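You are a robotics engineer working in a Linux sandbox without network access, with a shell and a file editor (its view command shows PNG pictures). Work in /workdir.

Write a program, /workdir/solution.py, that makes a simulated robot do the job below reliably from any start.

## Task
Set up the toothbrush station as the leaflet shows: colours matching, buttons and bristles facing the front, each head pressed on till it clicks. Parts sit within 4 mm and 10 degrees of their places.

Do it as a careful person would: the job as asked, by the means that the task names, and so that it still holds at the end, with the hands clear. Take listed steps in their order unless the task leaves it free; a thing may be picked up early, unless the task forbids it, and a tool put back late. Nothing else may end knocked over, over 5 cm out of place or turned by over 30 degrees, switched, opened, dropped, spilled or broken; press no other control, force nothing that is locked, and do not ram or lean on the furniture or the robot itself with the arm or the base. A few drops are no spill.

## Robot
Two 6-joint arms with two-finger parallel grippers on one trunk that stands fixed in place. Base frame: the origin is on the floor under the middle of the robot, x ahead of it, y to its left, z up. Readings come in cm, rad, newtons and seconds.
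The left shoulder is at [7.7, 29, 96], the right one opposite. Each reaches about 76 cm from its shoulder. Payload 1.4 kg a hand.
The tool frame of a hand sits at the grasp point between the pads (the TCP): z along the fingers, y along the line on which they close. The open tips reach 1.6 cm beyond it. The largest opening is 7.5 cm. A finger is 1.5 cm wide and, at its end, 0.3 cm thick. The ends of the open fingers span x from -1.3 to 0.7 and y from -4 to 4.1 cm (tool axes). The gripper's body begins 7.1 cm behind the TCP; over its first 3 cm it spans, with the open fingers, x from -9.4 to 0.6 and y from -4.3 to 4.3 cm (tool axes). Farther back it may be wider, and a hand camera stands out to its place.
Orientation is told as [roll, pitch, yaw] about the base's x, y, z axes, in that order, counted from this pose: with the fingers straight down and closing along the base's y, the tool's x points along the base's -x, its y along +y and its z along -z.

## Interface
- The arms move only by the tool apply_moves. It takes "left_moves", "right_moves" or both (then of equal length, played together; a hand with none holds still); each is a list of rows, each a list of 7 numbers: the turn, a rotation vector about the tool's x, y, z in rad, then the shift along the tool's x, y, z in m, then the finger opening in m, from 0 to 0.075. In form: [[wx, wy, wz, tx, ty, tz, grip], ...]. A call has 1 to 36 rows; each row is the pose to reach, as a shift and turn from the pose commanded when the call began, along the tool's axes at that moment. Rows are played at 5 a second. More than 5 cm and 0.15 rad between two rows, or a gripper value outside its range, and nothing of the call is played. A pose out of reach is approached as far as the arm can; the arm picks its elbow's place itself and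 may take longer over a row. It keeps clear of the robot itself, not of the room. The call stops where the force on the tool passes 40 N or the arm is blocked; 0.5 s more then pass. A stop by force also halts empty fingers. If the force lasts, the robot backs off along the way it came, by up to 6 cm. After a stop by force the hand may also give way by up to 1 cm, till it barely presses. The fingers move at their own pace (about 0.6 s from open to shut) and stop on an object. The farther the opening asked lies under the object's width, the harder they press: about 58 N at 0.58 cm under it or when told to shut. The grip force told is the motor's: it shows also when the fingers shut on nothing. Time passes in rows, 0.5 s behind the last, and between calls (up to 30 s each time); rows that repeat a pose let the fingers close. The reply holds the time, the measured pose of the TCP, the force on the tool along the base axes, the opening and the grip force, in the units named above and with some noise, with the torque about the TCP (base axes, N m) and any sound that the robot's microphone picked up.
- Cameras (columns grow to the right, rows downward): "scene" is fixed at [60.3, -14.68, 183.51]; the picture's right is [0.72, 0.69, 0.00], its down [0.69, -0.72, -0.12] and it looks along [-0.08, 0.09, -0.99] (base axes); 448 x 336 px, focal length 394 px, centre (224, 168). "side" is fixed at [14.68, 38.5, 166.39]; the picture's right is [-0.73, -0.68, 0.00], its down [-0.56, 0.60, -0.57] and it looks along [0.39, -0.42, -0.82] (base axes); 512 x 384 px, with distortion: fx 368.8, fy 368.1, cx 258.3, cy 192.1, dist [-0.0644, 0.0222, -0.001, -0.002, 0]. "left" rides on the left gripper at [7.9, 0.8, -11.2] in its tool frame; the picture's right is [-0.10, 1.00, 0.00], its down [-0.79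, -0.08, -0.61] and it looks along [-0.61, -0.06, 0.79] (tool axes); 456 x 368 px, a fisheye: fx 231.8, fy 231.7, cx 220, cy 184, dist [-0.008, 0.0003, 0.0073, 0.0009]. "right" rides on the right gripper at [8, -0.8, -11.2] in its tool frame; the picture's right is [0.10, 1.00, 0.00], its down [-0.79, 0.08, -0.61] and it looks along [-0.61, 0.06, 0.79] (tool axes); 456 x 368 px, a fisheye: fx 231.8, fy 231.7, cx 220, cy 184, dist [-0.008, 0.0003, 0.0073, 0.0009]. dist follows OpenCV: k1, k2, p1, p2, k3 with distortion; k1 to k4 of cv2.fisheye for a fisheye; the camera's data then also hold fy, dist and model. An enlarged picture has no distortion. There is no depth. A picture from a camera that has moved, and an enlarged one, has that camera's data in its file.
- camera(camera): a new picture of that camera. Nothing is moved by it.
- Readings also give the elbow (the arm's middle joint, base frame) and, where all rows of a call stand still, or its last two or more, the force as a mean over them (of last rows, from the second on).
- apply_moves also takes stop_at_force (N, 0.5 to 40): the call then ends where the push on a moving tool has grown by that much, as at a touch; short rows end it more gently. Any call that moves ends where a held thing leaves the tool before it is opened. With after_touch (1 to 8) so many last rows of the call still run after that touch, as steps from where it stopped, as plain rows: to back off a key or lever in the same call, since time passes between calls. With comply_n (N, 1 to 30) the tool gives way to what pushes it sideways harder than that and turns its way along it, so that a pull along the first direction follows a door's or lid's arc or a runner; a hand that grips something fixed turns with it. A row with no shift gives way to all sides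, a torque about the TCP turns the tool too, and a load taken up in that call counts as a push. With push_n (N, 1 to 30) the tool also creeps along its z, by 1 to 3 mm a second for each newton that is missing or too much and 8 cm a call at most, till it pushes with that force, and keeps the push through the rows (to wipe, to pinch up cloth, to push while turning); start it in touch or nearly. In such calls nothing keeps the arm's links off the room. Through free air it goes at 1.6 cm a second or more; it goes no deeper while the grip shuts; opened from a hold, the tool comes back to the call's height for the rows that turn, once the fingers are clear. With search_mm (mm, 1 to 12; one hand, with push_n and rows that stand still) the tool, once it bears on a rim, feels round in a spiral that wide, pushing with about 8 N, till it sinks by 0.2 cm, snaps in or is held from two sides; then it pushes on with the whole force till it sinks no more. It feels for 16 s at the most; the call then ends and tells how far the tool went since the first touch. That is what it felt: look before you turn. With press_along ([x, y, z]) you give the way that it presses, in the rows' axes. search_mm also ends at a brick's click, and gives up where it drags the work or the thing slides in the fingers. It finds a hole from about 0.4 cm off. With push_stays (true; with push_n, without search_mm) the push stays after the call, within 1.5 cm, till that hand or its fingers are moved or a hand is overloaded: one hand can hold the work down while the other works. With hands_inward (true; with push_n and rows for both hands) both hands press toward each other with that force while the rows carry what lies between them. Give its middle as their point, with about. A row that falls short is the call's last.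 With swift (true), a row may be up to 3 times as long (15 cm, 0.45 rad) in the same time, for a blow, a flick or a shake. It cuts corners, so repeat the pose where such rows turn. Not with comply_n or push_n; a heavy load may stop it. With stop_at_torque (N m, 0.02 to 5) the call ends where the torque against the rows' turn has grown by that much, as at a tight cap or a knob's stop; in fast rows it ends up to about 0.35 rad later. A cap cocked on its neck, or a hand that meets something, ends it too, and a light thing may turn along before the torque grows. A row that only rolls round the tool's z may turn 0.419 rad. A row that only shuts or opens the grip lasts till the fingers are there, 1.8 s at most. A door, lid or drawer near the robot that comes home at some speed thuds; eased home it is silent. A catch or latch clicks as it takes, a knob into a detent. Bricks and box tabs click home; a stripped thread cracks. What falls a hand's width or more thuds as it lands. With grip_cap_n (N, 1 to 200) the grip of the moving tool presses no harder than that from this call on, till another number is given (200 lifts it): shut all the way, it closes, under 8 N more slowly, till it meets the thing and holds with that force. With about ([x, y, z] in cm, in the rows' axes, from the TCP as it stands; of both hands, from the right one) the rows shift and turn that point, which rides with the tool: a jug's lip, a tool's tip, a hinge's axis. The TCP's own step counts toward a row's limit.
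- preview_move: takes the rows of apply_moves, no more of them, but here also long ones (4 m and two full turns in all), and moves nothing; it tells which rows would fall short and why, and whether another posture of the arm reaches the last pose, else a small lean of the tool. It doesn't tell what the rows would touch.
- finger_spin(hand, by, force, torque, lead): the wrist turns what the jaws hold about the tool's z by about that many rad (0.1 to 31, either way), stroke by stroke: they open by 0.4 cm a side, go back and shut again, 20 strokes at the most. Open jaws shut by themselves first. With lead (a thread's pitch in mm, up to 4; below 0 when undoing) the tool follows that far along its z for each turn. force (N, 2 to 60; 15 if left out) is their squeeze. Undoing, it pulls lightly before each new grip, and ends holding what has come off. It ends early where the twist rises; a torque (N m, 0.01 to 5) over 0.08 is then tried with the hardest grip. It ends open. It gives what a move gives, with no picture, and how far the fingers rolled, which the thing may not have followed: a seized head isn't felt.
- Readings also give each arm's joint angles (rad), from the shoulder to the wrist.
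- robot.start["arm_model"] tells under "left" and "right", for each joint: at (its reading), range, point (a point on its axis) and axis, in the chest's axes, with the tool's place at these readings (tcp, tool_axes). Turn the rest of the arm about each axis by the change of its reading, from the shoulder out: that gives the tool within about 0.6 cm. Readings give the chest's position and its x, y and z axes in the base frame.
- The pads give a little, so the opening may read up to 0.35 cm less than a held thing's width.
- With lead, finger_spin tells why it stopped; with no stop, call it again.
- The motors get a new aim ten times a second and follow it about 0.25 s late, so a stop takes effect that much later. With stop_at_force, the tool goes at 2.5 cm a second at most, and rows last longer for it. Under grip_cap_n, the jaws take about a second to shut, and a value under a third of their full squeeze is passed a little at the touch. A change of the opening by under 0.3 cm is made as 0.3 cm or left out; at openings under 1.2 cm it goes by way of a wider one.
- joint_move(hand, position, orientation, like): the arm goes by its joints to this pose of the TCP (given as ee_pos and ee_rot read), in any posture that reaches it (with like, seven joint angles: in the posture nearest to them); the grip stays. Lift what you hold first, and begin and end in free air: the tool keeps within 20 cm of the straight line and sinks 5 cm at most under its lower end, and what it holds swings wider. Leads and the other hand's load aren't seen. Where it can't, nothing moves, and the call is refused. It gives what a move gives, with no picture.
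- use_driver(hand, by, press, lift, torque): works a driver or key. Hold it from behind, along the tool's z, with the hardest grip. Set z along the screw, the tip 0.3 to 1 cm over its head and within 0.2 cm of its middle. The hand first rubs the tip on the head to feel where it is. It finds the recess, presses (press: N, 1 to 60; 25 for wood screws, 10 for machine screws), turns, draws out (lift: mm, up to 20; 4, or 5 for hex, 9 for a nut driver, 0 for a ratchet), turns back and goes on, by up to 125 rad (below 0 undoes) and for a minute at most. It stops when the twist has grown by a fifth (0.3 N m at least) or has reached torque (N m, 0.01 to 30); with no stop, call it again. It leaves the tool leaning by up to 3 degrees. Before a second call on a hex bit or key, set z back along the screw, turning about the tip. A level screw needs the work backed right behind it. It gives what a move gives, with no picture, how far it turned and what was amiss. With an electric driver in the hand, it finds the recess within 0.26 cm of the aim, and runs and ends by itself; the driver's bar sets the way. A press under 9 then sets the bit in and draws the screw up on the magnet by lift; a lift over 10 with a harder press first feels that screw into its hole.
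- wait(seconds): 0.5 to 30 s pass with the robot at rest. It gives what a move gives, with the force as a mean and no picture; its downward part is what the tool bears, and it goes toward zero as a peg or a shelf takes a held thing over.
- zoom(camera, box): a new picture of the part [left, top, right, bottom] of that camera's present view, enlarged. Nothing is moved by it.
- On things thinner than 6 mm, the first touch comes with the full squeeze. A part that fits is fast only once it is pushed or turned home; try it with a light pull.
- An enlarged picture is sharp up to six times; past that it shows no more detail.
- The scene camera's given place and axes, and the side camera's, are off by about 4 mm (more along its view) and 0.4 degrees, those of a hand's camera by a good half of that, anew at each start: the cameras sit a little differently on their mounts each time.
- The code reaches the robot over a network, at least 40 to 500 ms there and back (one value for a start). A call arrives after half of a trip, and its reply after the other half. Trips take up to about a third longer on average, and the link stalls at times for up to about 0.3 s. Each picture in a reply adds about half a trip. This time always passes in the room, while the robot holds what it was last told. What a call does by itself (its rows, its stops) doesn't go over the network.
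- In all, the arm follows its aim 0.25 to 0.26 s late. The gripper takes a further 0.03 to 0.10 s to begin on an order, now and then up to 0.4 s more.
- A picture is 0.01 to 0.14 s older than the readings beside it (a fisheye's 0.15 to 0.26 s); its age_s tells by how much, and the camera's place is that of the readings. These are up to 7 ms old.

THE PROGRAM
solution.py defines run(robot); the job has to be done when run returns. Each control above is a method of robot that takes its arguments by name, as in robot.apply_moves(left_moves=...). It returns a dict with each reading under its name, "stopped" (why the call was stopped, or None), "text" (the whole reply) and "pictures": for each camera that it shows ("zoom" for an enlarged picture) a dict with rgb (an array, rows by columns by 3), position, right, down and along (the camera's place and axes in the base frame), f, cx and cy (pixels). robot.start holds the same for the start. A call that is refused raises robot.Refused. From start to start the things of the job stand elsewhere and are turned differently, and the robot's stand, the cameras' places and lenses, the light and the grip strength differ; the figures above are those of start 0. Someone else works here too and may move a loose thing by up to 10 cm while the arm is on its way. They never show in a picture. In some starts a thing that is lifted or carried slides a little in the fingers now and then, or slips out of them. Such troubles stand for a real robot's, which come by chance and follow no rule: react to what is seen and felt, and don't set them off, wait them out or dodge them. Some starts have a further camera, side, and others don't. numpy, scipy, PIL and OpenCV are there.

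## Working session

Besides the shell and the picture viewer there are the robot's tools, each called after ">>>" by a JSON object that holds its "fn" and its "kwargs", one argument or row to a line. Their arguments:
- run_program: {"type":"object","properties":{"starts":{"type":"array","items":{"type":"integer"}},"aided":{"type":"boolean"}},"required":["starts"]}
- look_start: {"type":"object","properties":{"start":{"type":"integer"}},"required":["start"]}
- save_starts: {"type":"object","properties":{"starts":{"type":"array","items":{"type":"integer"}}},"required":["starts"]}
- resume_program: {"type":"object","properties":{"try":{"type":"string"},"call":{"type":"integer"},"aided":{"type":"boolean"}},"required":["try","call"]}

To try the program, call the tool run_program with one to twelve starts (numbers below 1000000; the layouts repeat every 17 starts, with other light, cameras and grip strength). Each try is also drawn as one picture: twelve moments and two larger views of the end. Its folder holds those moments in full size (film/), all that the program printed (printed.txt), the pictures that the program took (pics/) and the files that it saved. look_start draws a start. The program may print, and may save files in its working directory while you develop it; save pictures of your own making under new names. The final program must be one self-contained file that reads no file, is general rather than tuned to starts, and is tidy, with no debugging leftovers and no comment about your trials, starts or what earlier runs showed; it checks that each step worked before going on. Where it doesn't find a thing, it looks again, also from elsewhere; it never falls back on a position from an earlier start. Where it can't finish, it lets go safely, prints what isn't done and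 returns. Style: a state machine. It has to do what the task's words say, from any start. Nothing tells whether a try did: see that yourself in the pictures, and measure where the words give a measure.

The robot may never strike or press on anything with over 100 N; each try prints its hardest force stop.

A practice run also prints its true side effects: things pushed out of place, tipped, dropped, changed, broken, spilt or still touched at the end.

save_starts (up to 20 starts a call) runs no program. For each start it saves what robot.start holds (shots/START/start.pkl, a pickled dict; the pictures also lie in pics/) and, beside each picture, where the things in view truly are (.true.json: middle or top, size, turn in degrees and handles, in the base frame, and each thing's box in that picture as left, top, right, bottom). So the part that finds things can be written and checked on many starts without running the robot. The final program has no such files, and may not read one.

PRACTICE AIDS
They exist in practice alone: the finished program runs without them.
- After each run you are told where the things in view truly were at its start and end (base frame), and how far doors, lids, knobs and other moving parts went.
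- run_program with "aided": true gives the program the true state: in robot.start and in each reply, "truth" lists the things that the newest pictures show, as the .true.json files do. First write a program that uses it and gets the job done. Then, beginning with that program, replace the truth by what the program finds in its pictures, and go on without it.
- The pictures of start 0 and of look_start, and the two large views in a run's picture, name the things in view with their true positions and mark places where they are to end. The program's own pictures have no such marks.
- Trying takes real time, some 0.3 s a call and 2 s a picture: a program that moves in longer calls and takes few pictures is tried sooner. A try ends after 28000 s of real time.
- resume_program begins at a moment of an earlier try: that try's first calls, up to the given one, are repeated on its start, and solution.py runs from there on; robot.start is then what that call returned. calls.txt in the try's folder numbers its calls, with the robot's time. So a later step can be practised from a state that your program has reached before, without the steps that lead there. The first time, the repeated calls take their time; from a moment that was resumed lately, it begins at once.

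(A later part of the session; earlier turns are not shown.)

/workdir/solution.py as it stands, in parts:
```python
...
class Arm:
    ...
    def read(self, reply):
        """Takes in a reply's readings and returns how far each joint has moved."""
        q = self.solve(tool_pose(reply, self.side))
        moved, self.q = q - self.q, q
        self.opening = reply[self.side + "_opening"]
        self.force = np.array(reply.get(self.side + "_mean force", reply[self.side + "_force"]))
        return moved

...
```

```bash
cd /workdir; cat src/p8_scout.py src/p9_skills.py
```

```text
# ------------------------------------------------------------------ scouting

# Views that take in the table: the point looked at (from the station, y toward the arm's own
# side) and the way the camera looks.
ROUND = [((0, 8), (0.6, -0.3, -0.7)), ((0, 24), (0.3, 0.1, -0.9)), ((0, 16), (0.4, -0.7, -0.6)),
         ((-12, 22), (0.2, -0.3, -0.9)), ((6, 24), (0.8, 0.2, -0.6))]
HEADROOM = 12.0
VOXEL = 0.6


class Scout(Rig):
    """Finds the station, the board, the leaflet and the parts."""

    def __init__(self, robot):
        super().__init__(robot)
        self.album, self.spots, self.mirages = [], None, {}
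        self.rng = np.random.default_rng(0)
        lowest = min(arm.hand().p[2] for arm in self.arms.values())
        self.world.put(Body("table", "table", []), None, Pose((lowest - 15) * EZ), spread(0, 0))

    def level(self):
        return self.world.pose("table").p[2]

    def field(self, arm):
        """Points that span the useful part of a hand camera's view."""
        return self.world.eye(arm).out(np.transpose(combinations((-16, 16), (-15, 3), (15,))))

    # ---- the station

    def station_guesses(self, picture):
        """Poses and socket colours of the station: wherever three coloured rims lie in a row."""
        blobs = [[cv2.minAreaRect(outline)[:2] + (colour,) for outline in cv2.findContours(
            np.uint8(picture.match(colour) > 0.5), cv2.RETR_EXTERNAL, cv2.CHAIN_APPROX_NONE)[0]
            if len(outline) >= 20] for colour in COLOURS]
        eye = picture.eye.p
        for triple in itertools.product(*blobs):
            pixels, sizes, colours = zip(*triple)
            at = picture.on_level(pixels, eye[2] - 1)
            order = np.argsort(-at[:, 1])
            at = eye + (at[order] - eye) * norm(SOCKETS[0] - SOCKETS[2]) / max(norm(at[order[0]] - at[order[2]]), 1e-6)
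            widths = np.max(sizes, 1)[order] * picture.eye.into(at)[:, 2] / picture.f
            if norm(at[1] - at.mean(0)) < 0.5 and (abs(widths - 3.8) < 1.3).all():
                R = yawed(heading(at[0] - at[2]) - 90)
                yield Pose(at.mean(0) - R @ SOCKETS[1], R), [colours[k] for k in order]

    def sight_station(self, arm, picture):
        """Measures the station where it is expected, or else wherever the picture shows it."""
        world = self.world
        known = "station" in world.bodies
        if known and world.doubt("station", arm.side, world.middle("station")) < 0.8:
            if self.measure(arm, picture, ["station"])[0].ok:
                return True
        guesses = [(Body("station", "station", station_shape(colours), colours), pose)
                   for pose, colours in self.station_guesses(picture)][:6]
        former = world.bodies.pop("station") if known and not world.parts() else None
        matches = [world.match(picture, body, pose, spread(0.6, 4)) for body, pose in guesses]
        if former:
            world.bodies["station"] = former
        good = [k for k, match in enumerate(matches) if match.clear]
        if not good:
            return False
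        best = max(good, key=lambda k: matches[k].merit)
        if not known:
            self.set_up(*guesses[best])
        elif norm(matches[best].middle.p - world.middle("station")) > 1 + 4 * world.doubt(
                "station", arm.side, world.middle("station")):
            world.loosen("station", spread([8, 8, 0], [0, 0, 20]))
        world.absorb(picture, arm, "station", matches[best])
        self.measure(arm, picture, ["board"])
        return True

    def set_up(self, station, pose):
        """Begins the world with the station, and the board and the table under it."""
        world, rise = self.world, (STATION_HEIGHT + BOARD_HEIGHT) * EZ
        world.put(world.bodies["table"], None, Pose(pose.p * EZ - rise), spread([0, 0, 4], 0.03))
        world.put(station, "table", Pose(square_to(pose.p, EZ) + rise, pose.R),
                  spread([5, 5, 0.02], [0.05, 0.05, 8]))
        world.put(Body("board", "board", board_shape()), "station", Pose(-STATION_HEIGHT * EZ),
                  spread([1.5, 1.5, 0.01], [0.02, 0.02, 3]))
        world.hand_over("board", "table")
        station.sure = world.bodies["board"].sure = True

    def find_station(self):
        """Has each arm look over the table, from one high place after another, till it sees the station."""
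        for arm in self.arms.values():
            self.park(self.planner.other(arm))
            for pitch, yaw, y in ((25, -10, 14), (40, -25, 22), (45, 0, 10), (30, 20, 16)):
                self.travel(arm, arm.solve(Pose([36, arm.sign * y, 104], aim(pitch, arm.sign * yaw))))
                if self.sight_station(arm, self.look(arm, self.field(arm))):
                    break
        return "station" in self.world.bodies

    # ---- pictures of the table

    def photograph(self, arm, target, way, distance=32):
        """Adds a wide and a narrow picture of a place, taken looking this way, to the album."""
        other, way = self.planner.other(arm), unit(way)
        self.park(other)
        if self.view(arm, star(target, 1), distance, lambda ways: 3 * norm(ways - way), list(self.world.bodies),
                     self.level() + HEADROOM):
            for points in (self.field(arm), star(target, 15)):
                picture = self.look(arm, points)
                self.sight_station(arm, picture)
                picture.arm, picture.q = arm, arm.q
                picture.open = self.uncovered(picture, self.arms.values(), list(self.world.bodies))
                self.album.append(picture)

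    def go_round(self, jitter=0.0):
        """Fills the album with views of the whole table."""
        self.album = []
        for arm in reversed(self.arms.values()):
            for (x, y), way in ROUND:
                target = self.world.pose("station").out([x, arm.sign * y, -STATION_HEIGHT])
                self.photograph(arm, target + self.rng.normal(size=3) * (25, 25, 0) * jitter,
                                np.multiply(way, (1, arm.sign, 1)) + self.rng.normal(size=3) * jitter)

    def go_about(self, place):
        """Fills the album with views of one place."""
        self.album = []
        place = np.r_[place[:2], self.level()]
        for arm in sorted(self.arms.values(), key=lambda arm: arm.sign * place[1]):
            for way in ((0.3, -0.6, -0.8), (0.6, 0.3, -0.8)):
                self.photograph(arm, place, np.multiply(way, (1, arm.sign, 1)))

    def uncovered(self, picture, arms, but):
        """A mask of the pixels in which neither these arms nor known things hide the table."""
        u, v = np.meshgrid(*[(np.arange(76) + 0.5) * size / 76 - 0.5 for size in picture.size])
        way = picture.rays(np.c_[u.ravel(), v.ravel()])
        ends = picture.eye.p + along((picture.eye.p[2] - self.level()) / np.maximum(-way[:, 2], 0.2), way)
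        covered = self.world.hidden(ends, picture.eye.p, but, arms).reshape(u.shape)
        return cv2.resize(np.float32(~ndimage.binary_dilation(covered)), tuple(picture.size))

    def likeness(self, colour):
        """A function that tells how well points have this colour wherever the album shows them."""
        layers = []
        for picture in self.album:
            picture.eye = picture.arm.frames(picture.q)[0] @ picture.arm.eye_in_hand()
            shown = picture.open * self.uncovered(picture, [], ["station", "board"])
            shown[[0, -1]] = shown[:, [0, -1]] = 0
            weight = shown * np.float32(np.sqrt(picture.f / 300))
            layers.append((picture, np.dstack([weight * picture.match(colour), weight])))

        def judge(points):
            flat = points.reshape(-1, 3)
            rows = np.float32(np.pad(flat, ((0, -len(flat) % 500), (0, 0)))).reshape(-1, 500, 3)
            total = sum(picture.sample(layer, picture.quick_pixels(rows)) for picture, layer in layers)
            return (total[..., 0] / (total[..., 1] + 0.5)).ravel()[:len(flat)].reshape(points.shape[:-1])
        return judge

    # ---- the room

    def map_table(self):
        """Finds the leaflet, and the spots where a part can be put down."""
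        world, wood, board = self.world, self.likeness("wood"), self.world.pose("board")
        x, y, yaw = combinations(np.arange(11, 36, 0.7), np.arange(-35, 36, 1.0), np.arange(-30, 31, 2.0))
        tried = board @ Pose(np.c_[x, y, 0 * x - BOARD_HEIGHT], yawed(yaw))
        before = [(-0.8, y, 0) for y in range(-20, 21, 8)] + [(1.5, y, 0) for y in (-22.5, 22.5)]
        behind = [(0.8, y, 0) for y in range(-20, 21, 8)] + [(1.5, y, 0) for y in (-20, 20)]
        score = wood(tried.out(before)).mean(1) - wood(tried.out(behind)).mean(1)
        if score.max() > 0.4:
            pose = world.pose("table").inverse() @ tried[score.argmax()] @ Pose(R=LEAFLET_LEAN)
            world.put(Body("leaflet", "leaflet", leaflet_shape()), "table", pose, spread(0, 0))
        x, y = np.meshgrid(np.arange(-40, 15, 1.5), np.arange(-60, 61, 1.5))
        on_board = (abs(x) < BOARD_HALF[0]) & (abs(y) < BOARD_HALF[1])
        by_board = (abs(x) < BOARD_HALF[0] + 2) & (abs(y) < BOARD_HALF[1] + 2)
        points = board.out(np.dstack([x, y, np.where(on_board, 0, -BOARD_HEIGHT)]))
        firm = ndimage.binary_fill_holes(by_board | (wood(points) > 0.3))
        self.spots = board.into(points[ndimage.binary_erosion(firm, np.ones((11, 11))) | on_board])

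    def free_spots(self):
        return self.world.pose("board").out(self.spots)

    # ---- parts

    def spot(self, body):
        """Puts a part where the album shows it best, as a guess. False if it shows it nowhere."""
        world, judge = self.world, self.likeness("cream" if body.colour == "pale" else body.colour)
        grid = np.stack(np.meshgrid(np.arange(17, 85, VOXEL), np.arange(-SIDE_ROOM, SIDE_ROOM, VOXEL),
                                    self.level() + np.arange(0.5, 8, 0.9), indexing="ij"), -1)
        filled, span = judge(grid), int((WIDTH[body.kind] + 4) / VOXEL)
        lumps = np.maximum(filled - ndimage.uniform_filter(filled, (span, span, 1)) - 0.15, 0).ravel() ** 3
        if lumps.sum() == 0:
            return False
        seeds = grid.reshape(-1, 3)[self.rng.choice(len(lumps), 12000, p=lumps / lumps.sum())]
        inner, outer = (np.vstack(points) - body.middle for points in
                        zip(*[part.probes(body.colour) for part in body.shape if isinstance(part, Lathe)]))
        outer = outer[shape_distance(body, outer + body.middle) > 0.5]
        tilt = self.rng.choice([0, 0, 90, 90, 90, np.nan], len(seeds))
        leaning = np.isnan(tilt)
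        tilt[leaning] = self.rng.uniform(0, 180, leaning.sum())
        angles = np.c_[self.rng.uniform(0, 360, len(seeds)), tilt, self.rng.uniform(0, 360, len(seeds))]
        state = np.c_[seeds - turned(self.attitude(angles), inner[self.rng.integers(len(inner), size=len(seeds))]),
                      angles, leaning]
        for count, shift in ((400, 0.6), (200, 0.4), (100, 0.25), (50, 0.15), (1, 0)):
            poses = Pose(state[:, :3], self.attitude(state[:, 3:6]))
            inside = poses.out(inner)
            score = judge(inside).mean(1) - 0.8 * judge(poses.out(outer)).mean(1) - 0.03 * state[:, 6]
            score -= 0.2 * ramp(inside[..., 2].min(1) - self.level(), 5.5, 7)
            score -= (self.planner.room_gaps(inside[:, ::3], 0, ["board"]) < -0.3).mean(1)
            for mirage in self.mirages.get(body.name, ()):
                score -= 0.3 * (norm(poses.p - mirage) < 2)
            best = np.argsort(-score)[:count]
            state = np.repeat(state[best], 12, 0)
            steps = self.rng.normal(size=state.shape) * shift * (1, 1, 1, 12, 12, 40, 0)
            steps[::12], steps[:, 4] = 0, steps[:, 4] * state[:, 6]
            state += steps
        if score.max() < 0.18:
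            return False
        pose = self.right_way_up(body, poses[best[0]] @ Pose(-body.middle))
        cov = spread(0.3, 0) + spread(0, [8 if state[0, 6] else 3, 3, 3], yawed(state[0, 3] + 90))
        cov += spread(0, [0, 0, 60 * (body.kind in FACED)], pose.R)
        body.sure = False
        world.put(body, "table", world.pose("table").inverse() @ pose, cov)
        return True

    @staticmethod
    def attitude(angles):
        """Rotations from (bearing, tilt, spin about the own axis), in degrees."""
        return yawed(angles[:, 0]) @ turn(along(np.radians(angles[:, 1]), EY)) @ yawed(angles[:, 2])

    def right_way_up(self, body, pose):
        """Of a part with two like ends, the top is the upper one; or, if it lies, the one away from the board."""
        away = np.sign(self.world.pose("board").into(pose.out(body.middle))[0]) * self.world.pose("board").R[:, 0]
        alike = body.kind in ("ring", "timer")
        return pose @ body.flip() if alike and pose.axis @ (EZ + 0.5 * away) < 0 else pose

    def examine(self, name, views=3):
        """Looks at a part closely, from several sides if need be. It is sure once it was seen
        clearly, and is known well enough to be taken or judged. Returns whether it was there."""
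        world, body = self.world, self.world.bodies[name]
        arms = sorted(self.arms.values(), key=lambda arm: -arm.sign * world.middle(name)[1])
        ways, seen, missed = [], 0, 0
        for arm in [arms[0]] + ([arms[0], arms[1]] * views)[:views - 1]:
            pose = world.pose(name)
            face = pose.R[:, 0] if body.kind in FACED else unit(EX - EZ)

            def cost_of_way(way):
                return (5 * (way[:, 2] + 0.95 - 0.25 * abs(pose.axis[2])) ** 2 - 0.5 * way @ face + (way @ pose.axis) ** 2
                        + sum(3 * ramp(angle_between(way, old), 60, 0) for old in ways))
            self.park(self.planner.other(arm))
            if not self.view(arm, pose.out(body.skin[::7]), 22, cost_of_way, [name, body.parent, "station", "board"],
                             self.level() + HEADROOM):
                continue
            ways.append(world.middle(name) - world.eye(arm).p)
            match, = self.see(arm, [name], 2.5)
            seen, missed = seen + match.clear, missed + match.absent
            body.sure = seen > 0
            if missed or (seen and self.known(body)):
                break
        body.sure = seen > 0 and not missed
        return body.sure

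    def known(self, body):
        doubts = self.world.turn_doubt(body.name)
        return (self.world.doubt(body.name, "station", self.world.middle(body.name)) < 0.25
                and doubts[:2].max() < 3 and (body.kind not in FACED or doubts[2] < 3))

# ------------------------------------------------------------------ handling

GRIP_FORCE = {"handle": 35, "ring": 12, "head": 50, "timer": 20, "beaker": 20}
PRESS_FORCE = 32
STEP = 0.2


class Worker(Scout):
    """Takes parts, fits them and lets them go."""

    def __init__(self, robot):
        super().__init__(robot)
        self.doubted = set()

    def take(self, arm, body, grasp):
        """Shuts the fingers on a part. grasp is the hand's pose in the part's axes."""
        def hand(back=0.0):
            return self.world.pose(body.name) @ grasp @ Pose(-back * EZ)
        planned = hand()
        self.park(self.planner.other(arm))
        self.travel(arm, arm.joints_for(hand(BACK_OFF)), WIDTH[body.kind] + HOLDS[body.kind][3])
        self.confirm(arm, body, body.name not in self.doubted)
        change = planned.to(hand())
        if norm(change[:3]) > 1.2 or norm(change[3:]) > 0.25:
            raise Setback("the %s has shifted" % body.name)
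        self.glide(arm, hand(BACK_OFF - 1))
        self.glide(arm, hand(), stop_at_force=18)
        self.confirm(arm, body, False)
        self.settle(arm, hand(), 0.08, 3)
        self.set_grip(arm, 0.0, GRIP_FORCE[body.kind])
        if not self.grips(arm, body):
            body.sure = False
            self.set_grip(arm, WIDTH[body.kind] + HOLDS[body.kind][3])
            raise Setback("the fingers did not shut on the %s" % body.name)
        self.doubted.discard(body.name)
        self.attach(arm, body)

    def confirm(self, arm, body, plainly):
        """Checks that a part is still there, or, if it need not show plainly, that it may be."""
        match, = self.see(arm, [body.name], 1.5)
        if match.absent or (plainly and not match.ok):
            body.sure = False
            self.doubted.add(body.name)
            raise Setback("the %s is not where it was" % body.name)

    @staticmethod
    def grips(arm, body):
        return -0.7 < arm.opening - WIDTH[body.kind] < 0.3

    def attach(self, arm, body):
        """The fingers have shut on a part: it rides with the hand, centred between them."""
        world = self.world
        world.hand_over(body.name, arm.side)
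        world.loosen(body.name, spread([0.05, 0.3, 0.05], [2, 1.0, 2]) + spread(0, [0, 0, 3], body.local.R))
        ends = np.array([-1, 1]) * max(body.middle[2], 1.5)

        def model():
            points = body.local.out(body.middle + along(ends, EZ))
            A = np.zeros((2, len(world.cov)))
            A[:, world.slots[body.name]] = [lever(points.mean(0), point)[1] for point in points]
            return points[:, 1], A
        world.update(model, np.eye(2) / 0.03 ** 2, np.zeros(2))

    @staticmethod
    def holding(body, pose, height=0.0):
        """The hand's pose that has a held part this high above a pose."""
        return pose.shifted(height * EZ) @ body.local.inverse()

    def offset(self, body, pose):
        return self.world.pose(body.name).p - pose.p

    def watch(self, arm, point, names):
        """Has the other hand's camera look at a point across this hand's line of sight."""
        sight = unit(square_to(point - self.world.eye(arm).p, EZ))
        return self.view(self.planner.other(arm), star(point, 0.7), 17,
                         lambda way: 2 * (way @ sight) ** 2 + 4 * (way[:, 2] + 0.55) ** 2, names)

    def nudge(self, arm, hand, **how):
        return self.play(arm, np.tile(arm.joints_for(hand), (2, 1)), **how)

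    def aim_down(self, arm, body, seat, mouth):
        """Brings a held part to just above the mouth over its seat. It comes from above each
        time, since the joints' friction is then the same and can be made up for."""
        for attempt in range(5):
            if attempt:
                self.nudge(arm, self.holding(body, seat, mouth + 5 * STEP), free=False)
            for height in mouth + STEP * np.arange(4, 0, -1):
                self.nudge(arm, self.holding(body, seat, height))
            if norm(self.offset(body, seat)[:2]) < 0.08 + 0.02 * attempt:
                break

    def lower(self, arm, body, seat, mouth, last):
        """Lowers a held part until it bears on something or is at the height last above its seat,
        and steers it till it is past the mouth. Returns the height that it has come to."""
        height = reached = self.offset(body, seat)[2]
        while height > last and reached - height < 0.4:
            guided = reached < mouth - 0.3
            height = max(height - STEP * (1.5 if guided else 1), last)
            self.nudge(arm, self.holding(body, seat, height), free=False)
            reached = self.offset(body, seat)[2]
            if not guided and reached - height < STEP:
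                arm.bias += 0.4 * (arm.joints_for(self.holding(body, seat, reached)) - arm.q)
        return reached

    def push_home(self, arm, body, seat):
        """Pushes a held part straight down, ever harder, then eases off. Returns whether it clicked."""
        unloaded, clicked = arm.bias.copy(), False
        for _ in range(25):
            height = self.offset(body, seat)[2]
            there, below = (self.holding(body, seat, height - down) for down in (0, 0.25))
            arm.bias += arm.joints_for(below) - 0.2 * arm.joints_for(there) - 0.8 * arm.q
            clicked = "click" in self.nudge(arm, there, free=False)["text"]
            if clicked or arm.force[2] > PRESS_FORCE or height < -0.6:
                break
        there = self.holding(body, seat, self.offset(body, seat)[2])
        for bias in np.linspace(arm.bias, unloaded, 4)[1:]:
            arm.bias = bias
            self.nudge(arm, there, free=False)
        return clicked

    def let_go(self, arm, body, parent, pose, cov):
        """Opens the fingers, where the part will come to rest at this pose, and backs away."""
        self.nudge(arm, arm.hand(), free=False)
        self.set_grip(arm, WIDTH[body.kind] + RELEASE)
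        self.world.put(body, parent, self.world.pose(parent).inverse() @ pose, cov)
        self.glide(arm, arm.hand() @ Pose(-BACK_OFF * EZ))

    def put_down(self, arm, body, stage):
        """Puts a held part down at a free pose on the table or the board."""
        world = self.world
        self.park(self.planner.other(arm))
        self.travel(arm, arm.joints_for(self.holding(body, stage, LIFT)))
        self.see(arm, [body.name], 4.0)
        self.glide(arm, self.holding(body, stage, 0.9), 0.6)
        self.lower(arm, body, stage, 0.0, -0.5)
        rest = stage.shifted(square_to(self.offset(body, stage), EZ))
        rolls = spread(0, [0, 0, 20 * (stage.axis[2] < 0.5)], stage.R)
        self.let_go(arm, body, "table", rest, spread([0.4, 0.4, 0.05], [1, 1, 3]) + rolls)
        body.sure = False

    def withdraw(self, arm):
        """Takes the hand out of a tight place: upward with a part, else rather backward."""
        hand, load = arm.hand(), self.planner.load(arm)
        ways = [EZ] if load else [-hand.axis, unit(EZ - hand.axis), EZ]
        paths = [arm.joints_for(line(hand, hand.shifted(BACK_OFF * way), 1.0)) for way in ways]
        paths = [path for path in paths if arm.leeway(path).min() > 0]
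        rooms = [min(self.planner.room(arm, path, arm.opening, passing=True).min(), 0.3) for path in paths]
        if paths and hand.p[2] < self.level() + 26:
            self.follow(arm, paths[int(np.argmax(rooms))], 0.7)
```

```bash
cd /workdir; cat src/pa_task.py; cat dev.py build.py x5.py
```

```text
# ---------------------------------------------------------------------- task

HOVER = 1.3
RETRY_OFFSETS = [(0, 0, 0), (0, 0, 0), (0.15, 0, 0), (-0.15, 0, 0), (0, 0.15, 0), (0, -0.15, 0)]
MOST_TRIES, MOST_SEARCHES, MOST_SETBACKS = 10, 10, 40


class State(enum.Enum):
    SURVEY = enum.auto()
    CHOOSE = enum.auto()
    SEARCH = enum.auto()
    PLAN = enum.auto()
    FETCH = enum.auto()
    STAGE = enum.auto()
    CARRY = enum.auto()
    ALIGN = enum.auto()
    INSERT = enum.auto()
    PRESS = enum.auto()
    RELEASE = enum.auto()
    REVIEW = enum.auto()
    RECOVER = enum.auto()
    FINISH = enum.auto()
    END = enum.auto()


class Job:
    """A part and its seat, a point in the axes of its base. The part is free of the base from the
    height clear above the seat, and is guided by it below the height mouth."""

    def __init__(self, name, kind, colour, base, seat, clear, mouth):
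        self.part = Body(name, kind, PART_SHAPES[kind](colour), colour)
        self.name, self.kind, self.base, self.seat = name, kind, base, seat
        self.clear, self.mouth = clear, mouth
        self.turn_cost = np.where((YAWS == 0) | (kind not in FACED), 0,
                                  6 + 0.05 * abs(YAWS) if kind == "handle" else np.inf)
        self.tries = self.searches = 0
        self.clicked, self.last_seen = False, None


def leaflet_steps(socket_colours):
    """The jobs in the leaflet's order: handles, rings, heads, timer, beaker."""
    def in_station(name, kind, colour, hole):
        return Job(name, kind, colour, "station", hole - WELL_DEPTH * EZ, WELL_DEPTH + 0.1, WELL_DEPTH + 0.1)

    def on_handle(kind, own_colour, colour, seat, mouth):
        return Job("%s for the %s handle" % (kind, colour), kind, own_colour, colour + " handle", seat * EZ,
                   SHAFT_TIP - seat, mouth - seat)
    return [[in_station(c + " handle", "handle", c, hole) for c, hole in zip(socket_colours, SOCKETS)],
            [on_handle("ring", c, c, SHOULDER, COLLAR_TOP) for c in socket_colours],
            [on_handle("head", "pale", c, COLLAR_TOP, SHAFT_TIP) for c in socket_colours],
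            [in_station("timer", "timer", "purple", WELLS["timer"])],
            [in_station("beaker", "beaker", "blue", WELLS["beaker"])]]


class Task(Worker):
    """The state machine. Each state is a method that returns the next state; a setback in any
    of them leads to RECOVER."""

    def __init__(self, robot):
        super().__init__(robot)
        self.steps, self.jobs, self.reviewed = [], [], False
        self.job = self.arm = self.grasp = self.stopover = None
        self.yaw, self.cameras, self.misses = 0, [], 0

    def run(self):
        state, setbacks = State.SURVEY, 0
        while state is not State.END:
            try:
                state = getattr(self, state.name.lower())()
            except Setback as setback:
                print("Setback:", setback)
                setbacks += 1
                state = (State.RECOVER if setbacks < MOST_SETBACKS
                         else State.FINISH if setbacks < MOST_SETBACKS + 3 else State.END)
        left = [job.name for job in self.jobs if not self.done(job)] if self.jobs else ["everything"]
        print("Not done: " + ", ".join(left) if left else "The station is set up.")

    # ---- how things stand

    def goal(self, job, yaw=0.0):
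        return Pose(self.world.pose(job.base).out(job.seat), self.world.pose("station").R @ yawed(yaw))

    def found(self, job):
        return job.name in self.world.bodies and job.part.sure

    def misfit(self, job):
        """How far (cm) a part's foot is beside and above its seat, and its tilt and turn (degrees)."""
        miss = self.goal(job).inverse() @ self.world.pose(job.name)
        return (norm(miss.p[:2]), miss.p[2], angle_between(miss.axis, EZ),
                abs(heading(miss.R[:, 0])) * (job.kind in FACED))

    def done(self, job):
        if not self.found(job) or job.part.parent != job.base or (job.kind == "head" and not job.clicked):
            return False
        beside, above, tilt, turned_by = self.misfit(job)
        return np.hypot(beside, above) < 0.3 and tilt < 7 and turned_by < 6

    def engaged(self, job):
        """Whether a part is in its socket or on its shaft, and needs no more than a small turn."""
        beside, above, tilt, turned_by = self.misfit(job)
        return beside < 0.35 and above < job.mouth - 0.4 and tilt < 12 and turned_by < 20

    def lose(self, job):
        job.last_seen, job.clicked = self.world.middle(job.name), False
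        self.world.forget(job.name)

    # ---- finding

    def survey(self):
        if not self.find_station():
            return State.FINISH
        self.go_round()
        self.map_table()
        self.steps = leaflet_steps(self.world.bodies["station"].colour)
        self.jobs = sum(self.steps, [])
        for job in sorted(self.jobs, key=lambda job: -WIDTH[job.kind]):
            self.spot(job.part)
        return State.CHOOSE

    def choose(self):
        for self.arm in self.arms.values():
            load = self.planner.load(self.arm)
            if load:
                self.job = next(job for job in self.jobs if job.part is load)
                return State.CARRY if self.job in self.due() and self.grips(self.arm, load) else State.STAGE
        lacking = [job for job in self.jobs if not self.found(job)]
        if lacking:
            self.job = min(lacking, key=lambda job: job.name not in self.world.bodies)
            return State.SEARCH
        return State.PLAN if self.due() else State.FINISH if self.reviewed else State.REVIEW

    def due(self):
        """The open jobs of the first step that is not done."""
        for step in self.steps:
            if not all(self.done(job) for job in step):
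                return [job for job in step if not self.done(job) and job.base in self.world.bodies]
        return []

    def search(self):
        """Makes sure of a part. If it is not where it seemed, looks about for it."""
        job, world = self.job, self.world
        if job.name in world.bodies:
            if self.examine(job.name):
                job.searches = 0
                self.mirages.pop(job.name, None)
                return State.CHOOSE
            self.mirages.setdefault(job.name, []).append(world.middle(job.name))
            self.lose(job)
        job.searches += 1
        if job.searches > MOST_SEARCHES:
            return State.FINISH
        if job.searches % 2 or not self.album:
            if job.last_seen is not None and job.searches % 4 == 1:
                self.go_about(job.last_seen)
            else:
                self.go_round(0.02 * job.searches)
        self.spot(job.part)
        return State.CHOOSE

    # ---- moving a part

    def plan(self):
        """Chooses the next move: straight to a seat, by way of the table, or of a part in the way."""
        world, due = self.world, sorted(self.due(), key=lambda job: self.world.middle(job.name)[0] // 4)
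        moves = []
        for job in due:
            move = self.planner.transfer(job.part, self.goal(job), job.turn_cost, self.free_spots(), job.clear + HOVER)
            moves += [(job, move)] if move else []
            if move and move[2] is None:
                break
        if not moves:
            due[0].tries += 1
            moves = self.clearing_moves(due[0]) if due[0].tries > 2 else []
        if moves:
            self.job, (self.arm, self.grasp, self.stopover) = moves[-1]
            self.job.tries += 1
        if any(job.tries > MOST_TRIES for job in self.jobs):
            return State.FINISH
        return State.FETCH if moves else State.PLAN

    def clearing_moves(self, job):
        """A move that takes the nearest loose part out of the way of a job, as a list."""
        place, spots = self.world.middle(job.name), self.free_spots()
        loose = [other for other in self.jobs if other is not job and other.base == "station" and not self.done(other)]
        for other in sorted(loose, key=lambda other: norm(self.world.middle(other.name) - place)):
            if norm(self.world.middle(other.name) - place) < 20:
                move = self.planner.transfer(other.part, self.goal(other), other.turn_cost,
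                                             spots[norm(spots - place) > 22], other.clear + HOVER, aside=True)
                if move:
                    return [(other, move)]
        return []

    def fetch(self):
        job, arm = self.job, self.arm
        self.album, self.reviewed, self.misses = [], False, 0
        in_place = self.stopover is None and job.part.parent == job.base and self.engaged(job)
        self.take(arm, job.part, self.grasp)
        if in_place:
            self.yaw, self.cameras = self.present_yaw(job) * (job.kind not in FACED), [arm]
            self.glide(arm, self.holding(job.part, self.goal(job, self.yaw), self.misfit(job)[1] + 0.1), 0.4)
            return State.INSERT
        job.clicked = False
        self.glide(arm, arm.hand().shifted(LIFT * EZ), 0.7)
        self.see(arm, [job.name])
        if not self.grips(arm, job.part):
            raise Setback("the %s has slipped" % job.name)
        return State.CARRY if self.stopover is None else State.STAGE

    def present_yaw(self, job):
        return heading(self.goal(job).R.T @ self.world.pose(job.name).R[:, 0])

    def stage(self):
        stopover, self.stopover = self.stopover, None
        if stopover is None:
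            stopover = self.planner.resting_place(self.arm, self.job.part, self.free_spots())
        if stopover is None:
            raise Setback("there is no place for the %s" % self.job.name)
        self.put_down(self.arm, self.job.part, stopover)
        return State.CHOOSE

    def carry(self):
        """Brings the part above its seat, and the other hand's camera to watch."""
        job, arm = self.job, self.arm
        costs = job.turn_cost + self.planner.stance_cost(
            arm, job.part, self.holding(job.part, self.goal(job, YAWS)), WIDTH[job.kind] + RELEASE, job.clear + HOVER)
        if self.misses >= len(RETRY_OFFSETS) or not np.isfinite(costs).any():
            return State.STAGE
        self.yaw = YAWS[costs.argmin()]
        self.travel(arm, arm.joints_for(self.holding(job.part, self.goal(job, self.yaw), job.clear + HOVER)))
        watched = self.watch(arm, self.goal(job).p + (job.clear + 0.5) * EZ, [job.name, job.base])
        self.cameras = [arm] + [self.planner.other(arm)] * watched
        return State.ALIGN

    def sight(self):
        """Measures the part and its base with the cameras at hand. Returns the part's matches."""
        job, world = self.job, self.world
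        points = np.vstack([star(self.goal(job).p + job.mouth * EZ, 3), world.pose(job.name).out(job.part.skin)])
        return [self.see(arm, [job.name, job.base], 0.5, points)[0] for arm in self.cameras]

    def align(self):
        job, arm = self.job, self.arm
        for _ in range(4):
            before = self.holding(job.part, self.goal(job, self.yaw), job.clear + HOVER - 0.3)
            matches = self.sight()
            after = self.holding(job.part, self.goal(job, self.yaw), job.clear + HOVER - 0.3)
            if not self.grips(arm, job.part) or job.base not in self.world.bodies:
                raise Setback("the %s has slipped" % job.name)
            steady = norm(before.to(after)[:3]) < 0.15 and norm(arm.hand().to(after)[:3]) < 0.4
            if steady and any(match.ok for match in matches):
                return State.INSERT
            self.glide(arm, after, 0.5)
        self.misses += 1
        return State.INSERT if any(match.ok for match in matches) else State.CARRY

    def insert(self):
        job, arm = self.job, self.arm
        seat = self.goal(job, self.yaw).shifted(RETRY_OFFSETS[self.misses % len(RETRY_OFFSETS)])
        if not self.engaged(job):
            if job.clear > job.mouth:
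                self.glide(arm, self.holding(job.part, seat, job.mouth + 1.0), 0.4)
            self.aim_down(arm, job.part, seat, job.mouth)
        height = self.lower(arm, job.part, seat, job.mouth, -0.1)
        if job.kind == "head" and height < job.mouth - 0.6:
            return State.PRESS
        if height < 0.25:
            return State.RELEASE
        self.misses += 1
        self.glide(arm, self.holding(job.part, seat, job.clear + HOVER), 0.4)
        self.unsettle(job.base)
        return State.ALIGN if self.misses < len(RETRY_OFFSETS) else State.STAGE

    def unsettle(self, base):
        """A handle that was touched may have moved in its socket."""
        if base != "station":
            self.world.loosen(base, spread([0.06, 0.06, 0], [0.2, 0.2, 1.5]))

    def press(self):
        job = self.job
        job.clicked |= self.push_home(self.arm, job.part, self.goal(job))
        return State.RELEASE

    def release(self):
        """Lets the part go on its seat, and looks how it sits."""
        job, part = self.job, self.job.part
        rest = self.goal(job, self.present_yaw(job))
        if job.kind == "head":
            rest = rest.shifted(self.misfit(job)[1] * EZ)
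        play = 0.08 if job.base == "station" else 0.03
        self.let_go(self.arm, part, job.base, rest, spread([play, play, 0.08], [0.5, 0.5, 2.5]))
        self.unsettle(job.base)
        part.sure = any(match.ok for match in self.sight()) and part.sure
        return State.CHOOSE

    # ---- ending

    def review(self):
        """Looks at every part once more."""
        for job in self.jobs:
            self.examine(job.name)
        self.reviewed = True
        return State.CHOOSE

    def recover(self):
        """Sees what the hands still hold, and takes them clear."""
        self.stopover = None
        for arm in self.arms.values():
            self.stay(arm, 4)
            load = self.planner.load(arm)
            if load and arm.opening < 0.3:
                self.lose(next(job for job in self.jobs if job.part is load))
            if "station" in self.world.bodies:
                self.withdraw(arm)
            if arm.opening < 0.3:
                self.set_grip(arm, 2.0)
        return State.CHOOSE if self.jobs else State.SURVEY

    def finish(self):
        """Puts down what is still held, and takes the hands away."""
        for arm in self.arms.values():
            load = self.planner.load(arm)
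            place = load and self.planner.resting_place(arm, load, self.free_spots())
            if place:
                self.put_down(arm, load, place)
            self.park(arm)
        return State.END


def run(robot):
    Task(robot).run()

import pickle,time,traceback
np.set_printoptions(precision=2,suppress=True,linewidth=250)
LOG=open('log.txt','w'); STATE={'call':0,'pic':0,'truth':None,'t0':time.time(),'data':None,'M':{}}
def say(*a): print(*a,file=LOG,flush=True)
def short(n):
    w=n.split(); return w[0]+'-'+w[3][0] if len(w)>3 else w[0][0]+'H' if len(w)==2 else n
class Tap:
    def __init__(s,r): s.r=r; s.start=r.start; s.Refused=r.Refused
    def __getattr__(s,k):
        def f(**kw):
            r=getattr(s.r,k)(**kw); STATE['call']+=1
            if 'truth' in r and r.get('pictures'): STATE['truth']=r['truth']
            if k=='zoom': STATE['data']=r['pictures']['zoom']
            if k in('apply_moves','wait'):
                h='left' if 'left_moves' in kw else 'right'; rows=kw.get(h+'_moves',[[0]*7])
                extra={a:b for a,b in r.items() if not a.startswith(('left_','right_','chest','stopped in')) and 'allow a turn' not in a and a not in('t','text','pictures','stopped','truth')}
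                say('  #%d t%.0f %s n%d d%.2f g%.2f'%(STATE['call'],r['t'],h[0],len(rows),100*norm(np.array(rows[-1][3:6])),100*rows[-1][6]),{a:b for a,b in kw.items() if 'moves' not in a} or '',np.array(r[h+'_ee_pos']),'F',np.array(r[h+'_force']),'op',r[h+'_opening'],r[h+'_grasp_force'],('STOP '+r['stopped'][:75]) if r['stopped'] else '',extra or '')
            return r
        return f
def snapshot(W):
    return dict(arms={h:(a.q.copy(),a.errors.copy(),a.opening) for h,a in W.arms.items()},cov=W.cov.astype(np.float32),slots=dict(W.slots),bodies=[(b.name,b.kind,b.colour,b.parent,b.local.p.copy(),b.local.R.copy(),b.sure) for b in W.bodies.values()])
_wm=World.measure
def _measure(self,picture,arm,name,*a,**k):
    e=self.eye(arm); m=_wm(self,picture,arm,name,*a,**k); e2=picture.eye; picture.eye=e
    if len(m.edges): m.px=picture.project(m.edges.place)
    picture.eye=e2; STATE['M'][name]=m; return m
World.measure=_measure
_look=Rig.look
def _l(self,arm,points):
    p=_look(self,arm,points); STATE['pic']+=1; p.number=STATE['pic']
    d={k:v for k,v in STATE['data'].items() if k!='rgb'}
    pickle.dump((arm.side,STATE['call'],d,snapshot(self.world),STATE['truth']),open('s%03d.pkl'%p.number,'wb')); cv2.imwrite('s%03d.png'%p.number,STATE['data']['rgb'][:,:,::-1])
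    return p
Rig.look=_l
_rm=Rig.measure
def _m(self,arm,p,names,*a,**k):
    W=self.world; before=arm.hand(); mid={n:W.middle(n)-W.pose('station').p for n in names if n in W.bodies and 'station' in W.bodies}
    STATE['M']=M={}; out=_rm(self,arm,p,names,*a,**k); d=before.to(arm.hand())
    say('v%03d #%d'%(p.number,STATE['call']),arm.side[0],'f%d'%p.f,'hand %.2f %.2f'%(norm(d[:3]),np.degrees(norm(d[3:]))),' '.join('%s%s:%.2f/%.0f/%d'%('*'*(n in names),short(n),m.quality,m.surprise,len(m.edges)) for n,m in M.items() if len(m.edges) or n in names),' '.join('%s d%s'%(short(n),10*(W.middle(n)-W.pose('station').p-c)) for n,c in mid.items() if n in W.bodies and n not in('station','board')))
    im=cv2.resize(np.uint8(np.clip(p.rgb[:,:,::-1]*255,0,255)),None,fx=1.5,fy=1.5,interpolation=cv2.INTER_CUBIC)
    for m in M.values():
        for u,g in zip(getattr(m,'px',()),m.good):
            cv2.circle(im,tuple(np.round(((u+.5)*1.5-.5)*16).astype(int)),16,((0,255,0) if m.ok else (255,255,0)) if g else (0,0,255),-1,cv2.LINE_AA,4)
    cv2.imwrite('v%03d.jpg'%p.number,im); return out
Rig.measure=_m
_send=Rig.send; FORCES=[]
def _s(self,arm,rows,**how):
    cmd=arm.solve(arm.chain(arm.told)[0]@rows[-1]); r=_send(self,arm,rows,**how); h=arm.side
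    FORCES.append((STATE['call'],h,cmd,arm.q.copy(),r[h+'_force'],r.get(h+'_mean force'),r[h+'_torque'],r['stopped'])); return r
Rig.send=_s
def _wrap(name):
    f=getattr(Task,name)
    def g(self):
        say('== %s'%name.upper(),'#%d'%STATE['call'],short(self.job.name) if self.job and name not in('choose','plan','review','finish') else '','cpu%.0f real%.0f'%(time.process_time(),time.time()-STATE['t0'])) if name!='choose' else 0
        try: r=f(self)
        except Setback as e: say('!!!! SETBACK',e); raise
        W=self.world; j=self.job
        if name=='plan' and r is State.FETCH:
            G=self.grasp; say('   plan',short(j.name),self.arm.side,'h%.1f p%.0f y%.0f'%(G.p[2],np.degrees(np.arctan2(norm(G.axis[:2]),-G.axis[2])),heading(G.R[:,1])-90),self.stopover and (self.stopover.p,self.stopover.axis))
        if name in('survey','search'):
            for b in W.parts():
                if name=='survey' or b is j.part: say('   ',short(b.name),b.sure,W.middle(b.name),W.pose(b.name).axis,W.pose(b.name).R[:,0])
        if name=='survey':
            for n in('table','station','board','leaflet'):
                if n in W.bodies: say('   ',n,W.pose(n).p,heading(W.pose(n).R[:,1])-90)
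        if name in('align','insert','press','release') and j.name in W.bodies: say('   misfit',np.array(self.misfit(j)),10*self.offset(j.part,self.goal(j)),'doubt %.2f'%(10*W.doubt(j.name,j.base,W.pose(j.name).p)),j.clicked,j.part.sure)
        if name=='review':
            for j in self.jobs: say('   ',short(j.name),self.done(j),j.name in W.bodies and np.array(self.misfit(j)))
        return r
    setattr(Task,name,g)
for _st in State:
    if _st is not State.END: _wrap(_st.name.lower())
_nudge=Worker.nudge
def _n(self,arm,hand,**how):
    r=_nudge(self,arm,hand,**how); b=self.planner.load(arm)
    if b: say('      off',10*(self.world.pose(b.name).p-(hand@b.local).p),'rot',np.degrees(hand.to(arm.hand())[3:]))
    return r
Worker.nudge=_n
_run=run
def run(robot):
    pickle.dump(dict(robot.start),open('start.pkl','wb'))
    try: _run(Tap(robot))
    except Exception: say(traceback.format_exc()); raise
    finally: pickle.dump(FORCES,open('forces.pkl','wb')); say('real',time.time()-STATE['t0'],'cpu',time.process_time())
import sys,glob
files=sorted(glob.glob('/workdir/src/p*.py'))+sys.argv[1:]
open('/workdir/solution.py','w').write(''.join(open(f).read().rstrip('\n')+'\n\n' for f in files).rstrip('\n')+'\n')
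MOST_SETBACKS=6
```

```bash
cd /workdir; python3 build.py dev.py x5.py; python3 -c "import ast;ast.parse(open('solution.py').read())"
```

```text
(no output)
```

>>> {"fn": "run_program", "kwargs": {
  "starts": [9]
}}

```text
start 9: the program ran to its end; ended at 593 s after 304 calls; force stops 0; side effects: brush ring teal is still touched; picture: runs/017_start9/film.png
truly, at the start (base frame, cm): toothbrush handle middle [48.0, 26.4, 77.0], turned -90.0 degrees; name ring middle [42.0, -19.5, 76.5], turned -90.0 degrees; toothbrush handle middle [48.0, 20.2, 77.0], turned -90.0 degrees; name ring middle [54.0, -19.5, 76.5], turned -90.0 degrees; toothbrush handle middle [48.0, 32.6, 77.0], turned -90.0 degrees; name ring middle [48.0, -19.5, 76.5], turned -90.0 degrees; sand timer middle [60.3, -21.7, 78.3], turned -4.0 degrees; rinsing beaker middle [38.6, -32.1, 79.6], turned 14.0 degrees; brush head middle [53.8, -26.0, 78.9], turned -80.0 degrees; brush head middle [47.8, -26.0, 78.9], turned -98.0 degrees; brush head middle [41.8, -26.0, 78.9], turned -86.0 degrees; toothbrush station middle [47.0, -1.0, 76.7], turned -90.0 degrees; toothbrush board middle [48.0, -1.0, 75.4], turned -90.0 degrees
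truly, at the end (base frame, cm): toothbrush handle middle [47.6, 9.5, 84.3], turned -97.0 degrees; name ring middle [28.5, 41.2, 104.0], turned -40.0 degrees; toothbrush handle middle [47.7, 4.2, 84.3], turned -91.0 degrees; name ring middle [53.9, -19.5, 76.5], turned -88.0 degrees; toothbrush handle middle [47.6, -1.0, 84.3], turned -91.0 degrees; name ring middle [48.0, -19.5, 76.5], turned -89.0 degrees; sand timer middle [60.3, -21.7, 78.3], turned -4.0 degrees; rinsing beaker middle [38.6, -32.1, 79.6], turned 14.0 degrees; brush head middle [53.8, -26.0, 78.9], turned -80.0 degrees; brush head middle [47.8, -26.0, 78.9], turned -98.0 degrees; brush head middle [41.8, -26.0, 78.9], turned -86.0 degrees; bathroom door middle [0.0, 66.9, 99.9], turned to 0.0 degrees (shut 0.0, open 100.0)
truly, parts that move: bathroom door turns from 0 (shut) to 100 (open) degrees: 0 at the start, 0 to 0 on the way, 0 at the end
Setback: there is no place for the ring for the teal handle
Setback: there is no place for the ring for the teal handle
Setback: there is no place for the ring for the teal handle
Setback: there is no place for the ring for the teal handle
Setback: there is no place for the ring for the teal handle
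Setback: there is no place for the ring for the teal handle
Not done: ring for the teal handle, ring for the pink handle, ring for the yellow handle, head for the teal handle, head for the pink handle, head for the yellow handle, timer, beaker
```

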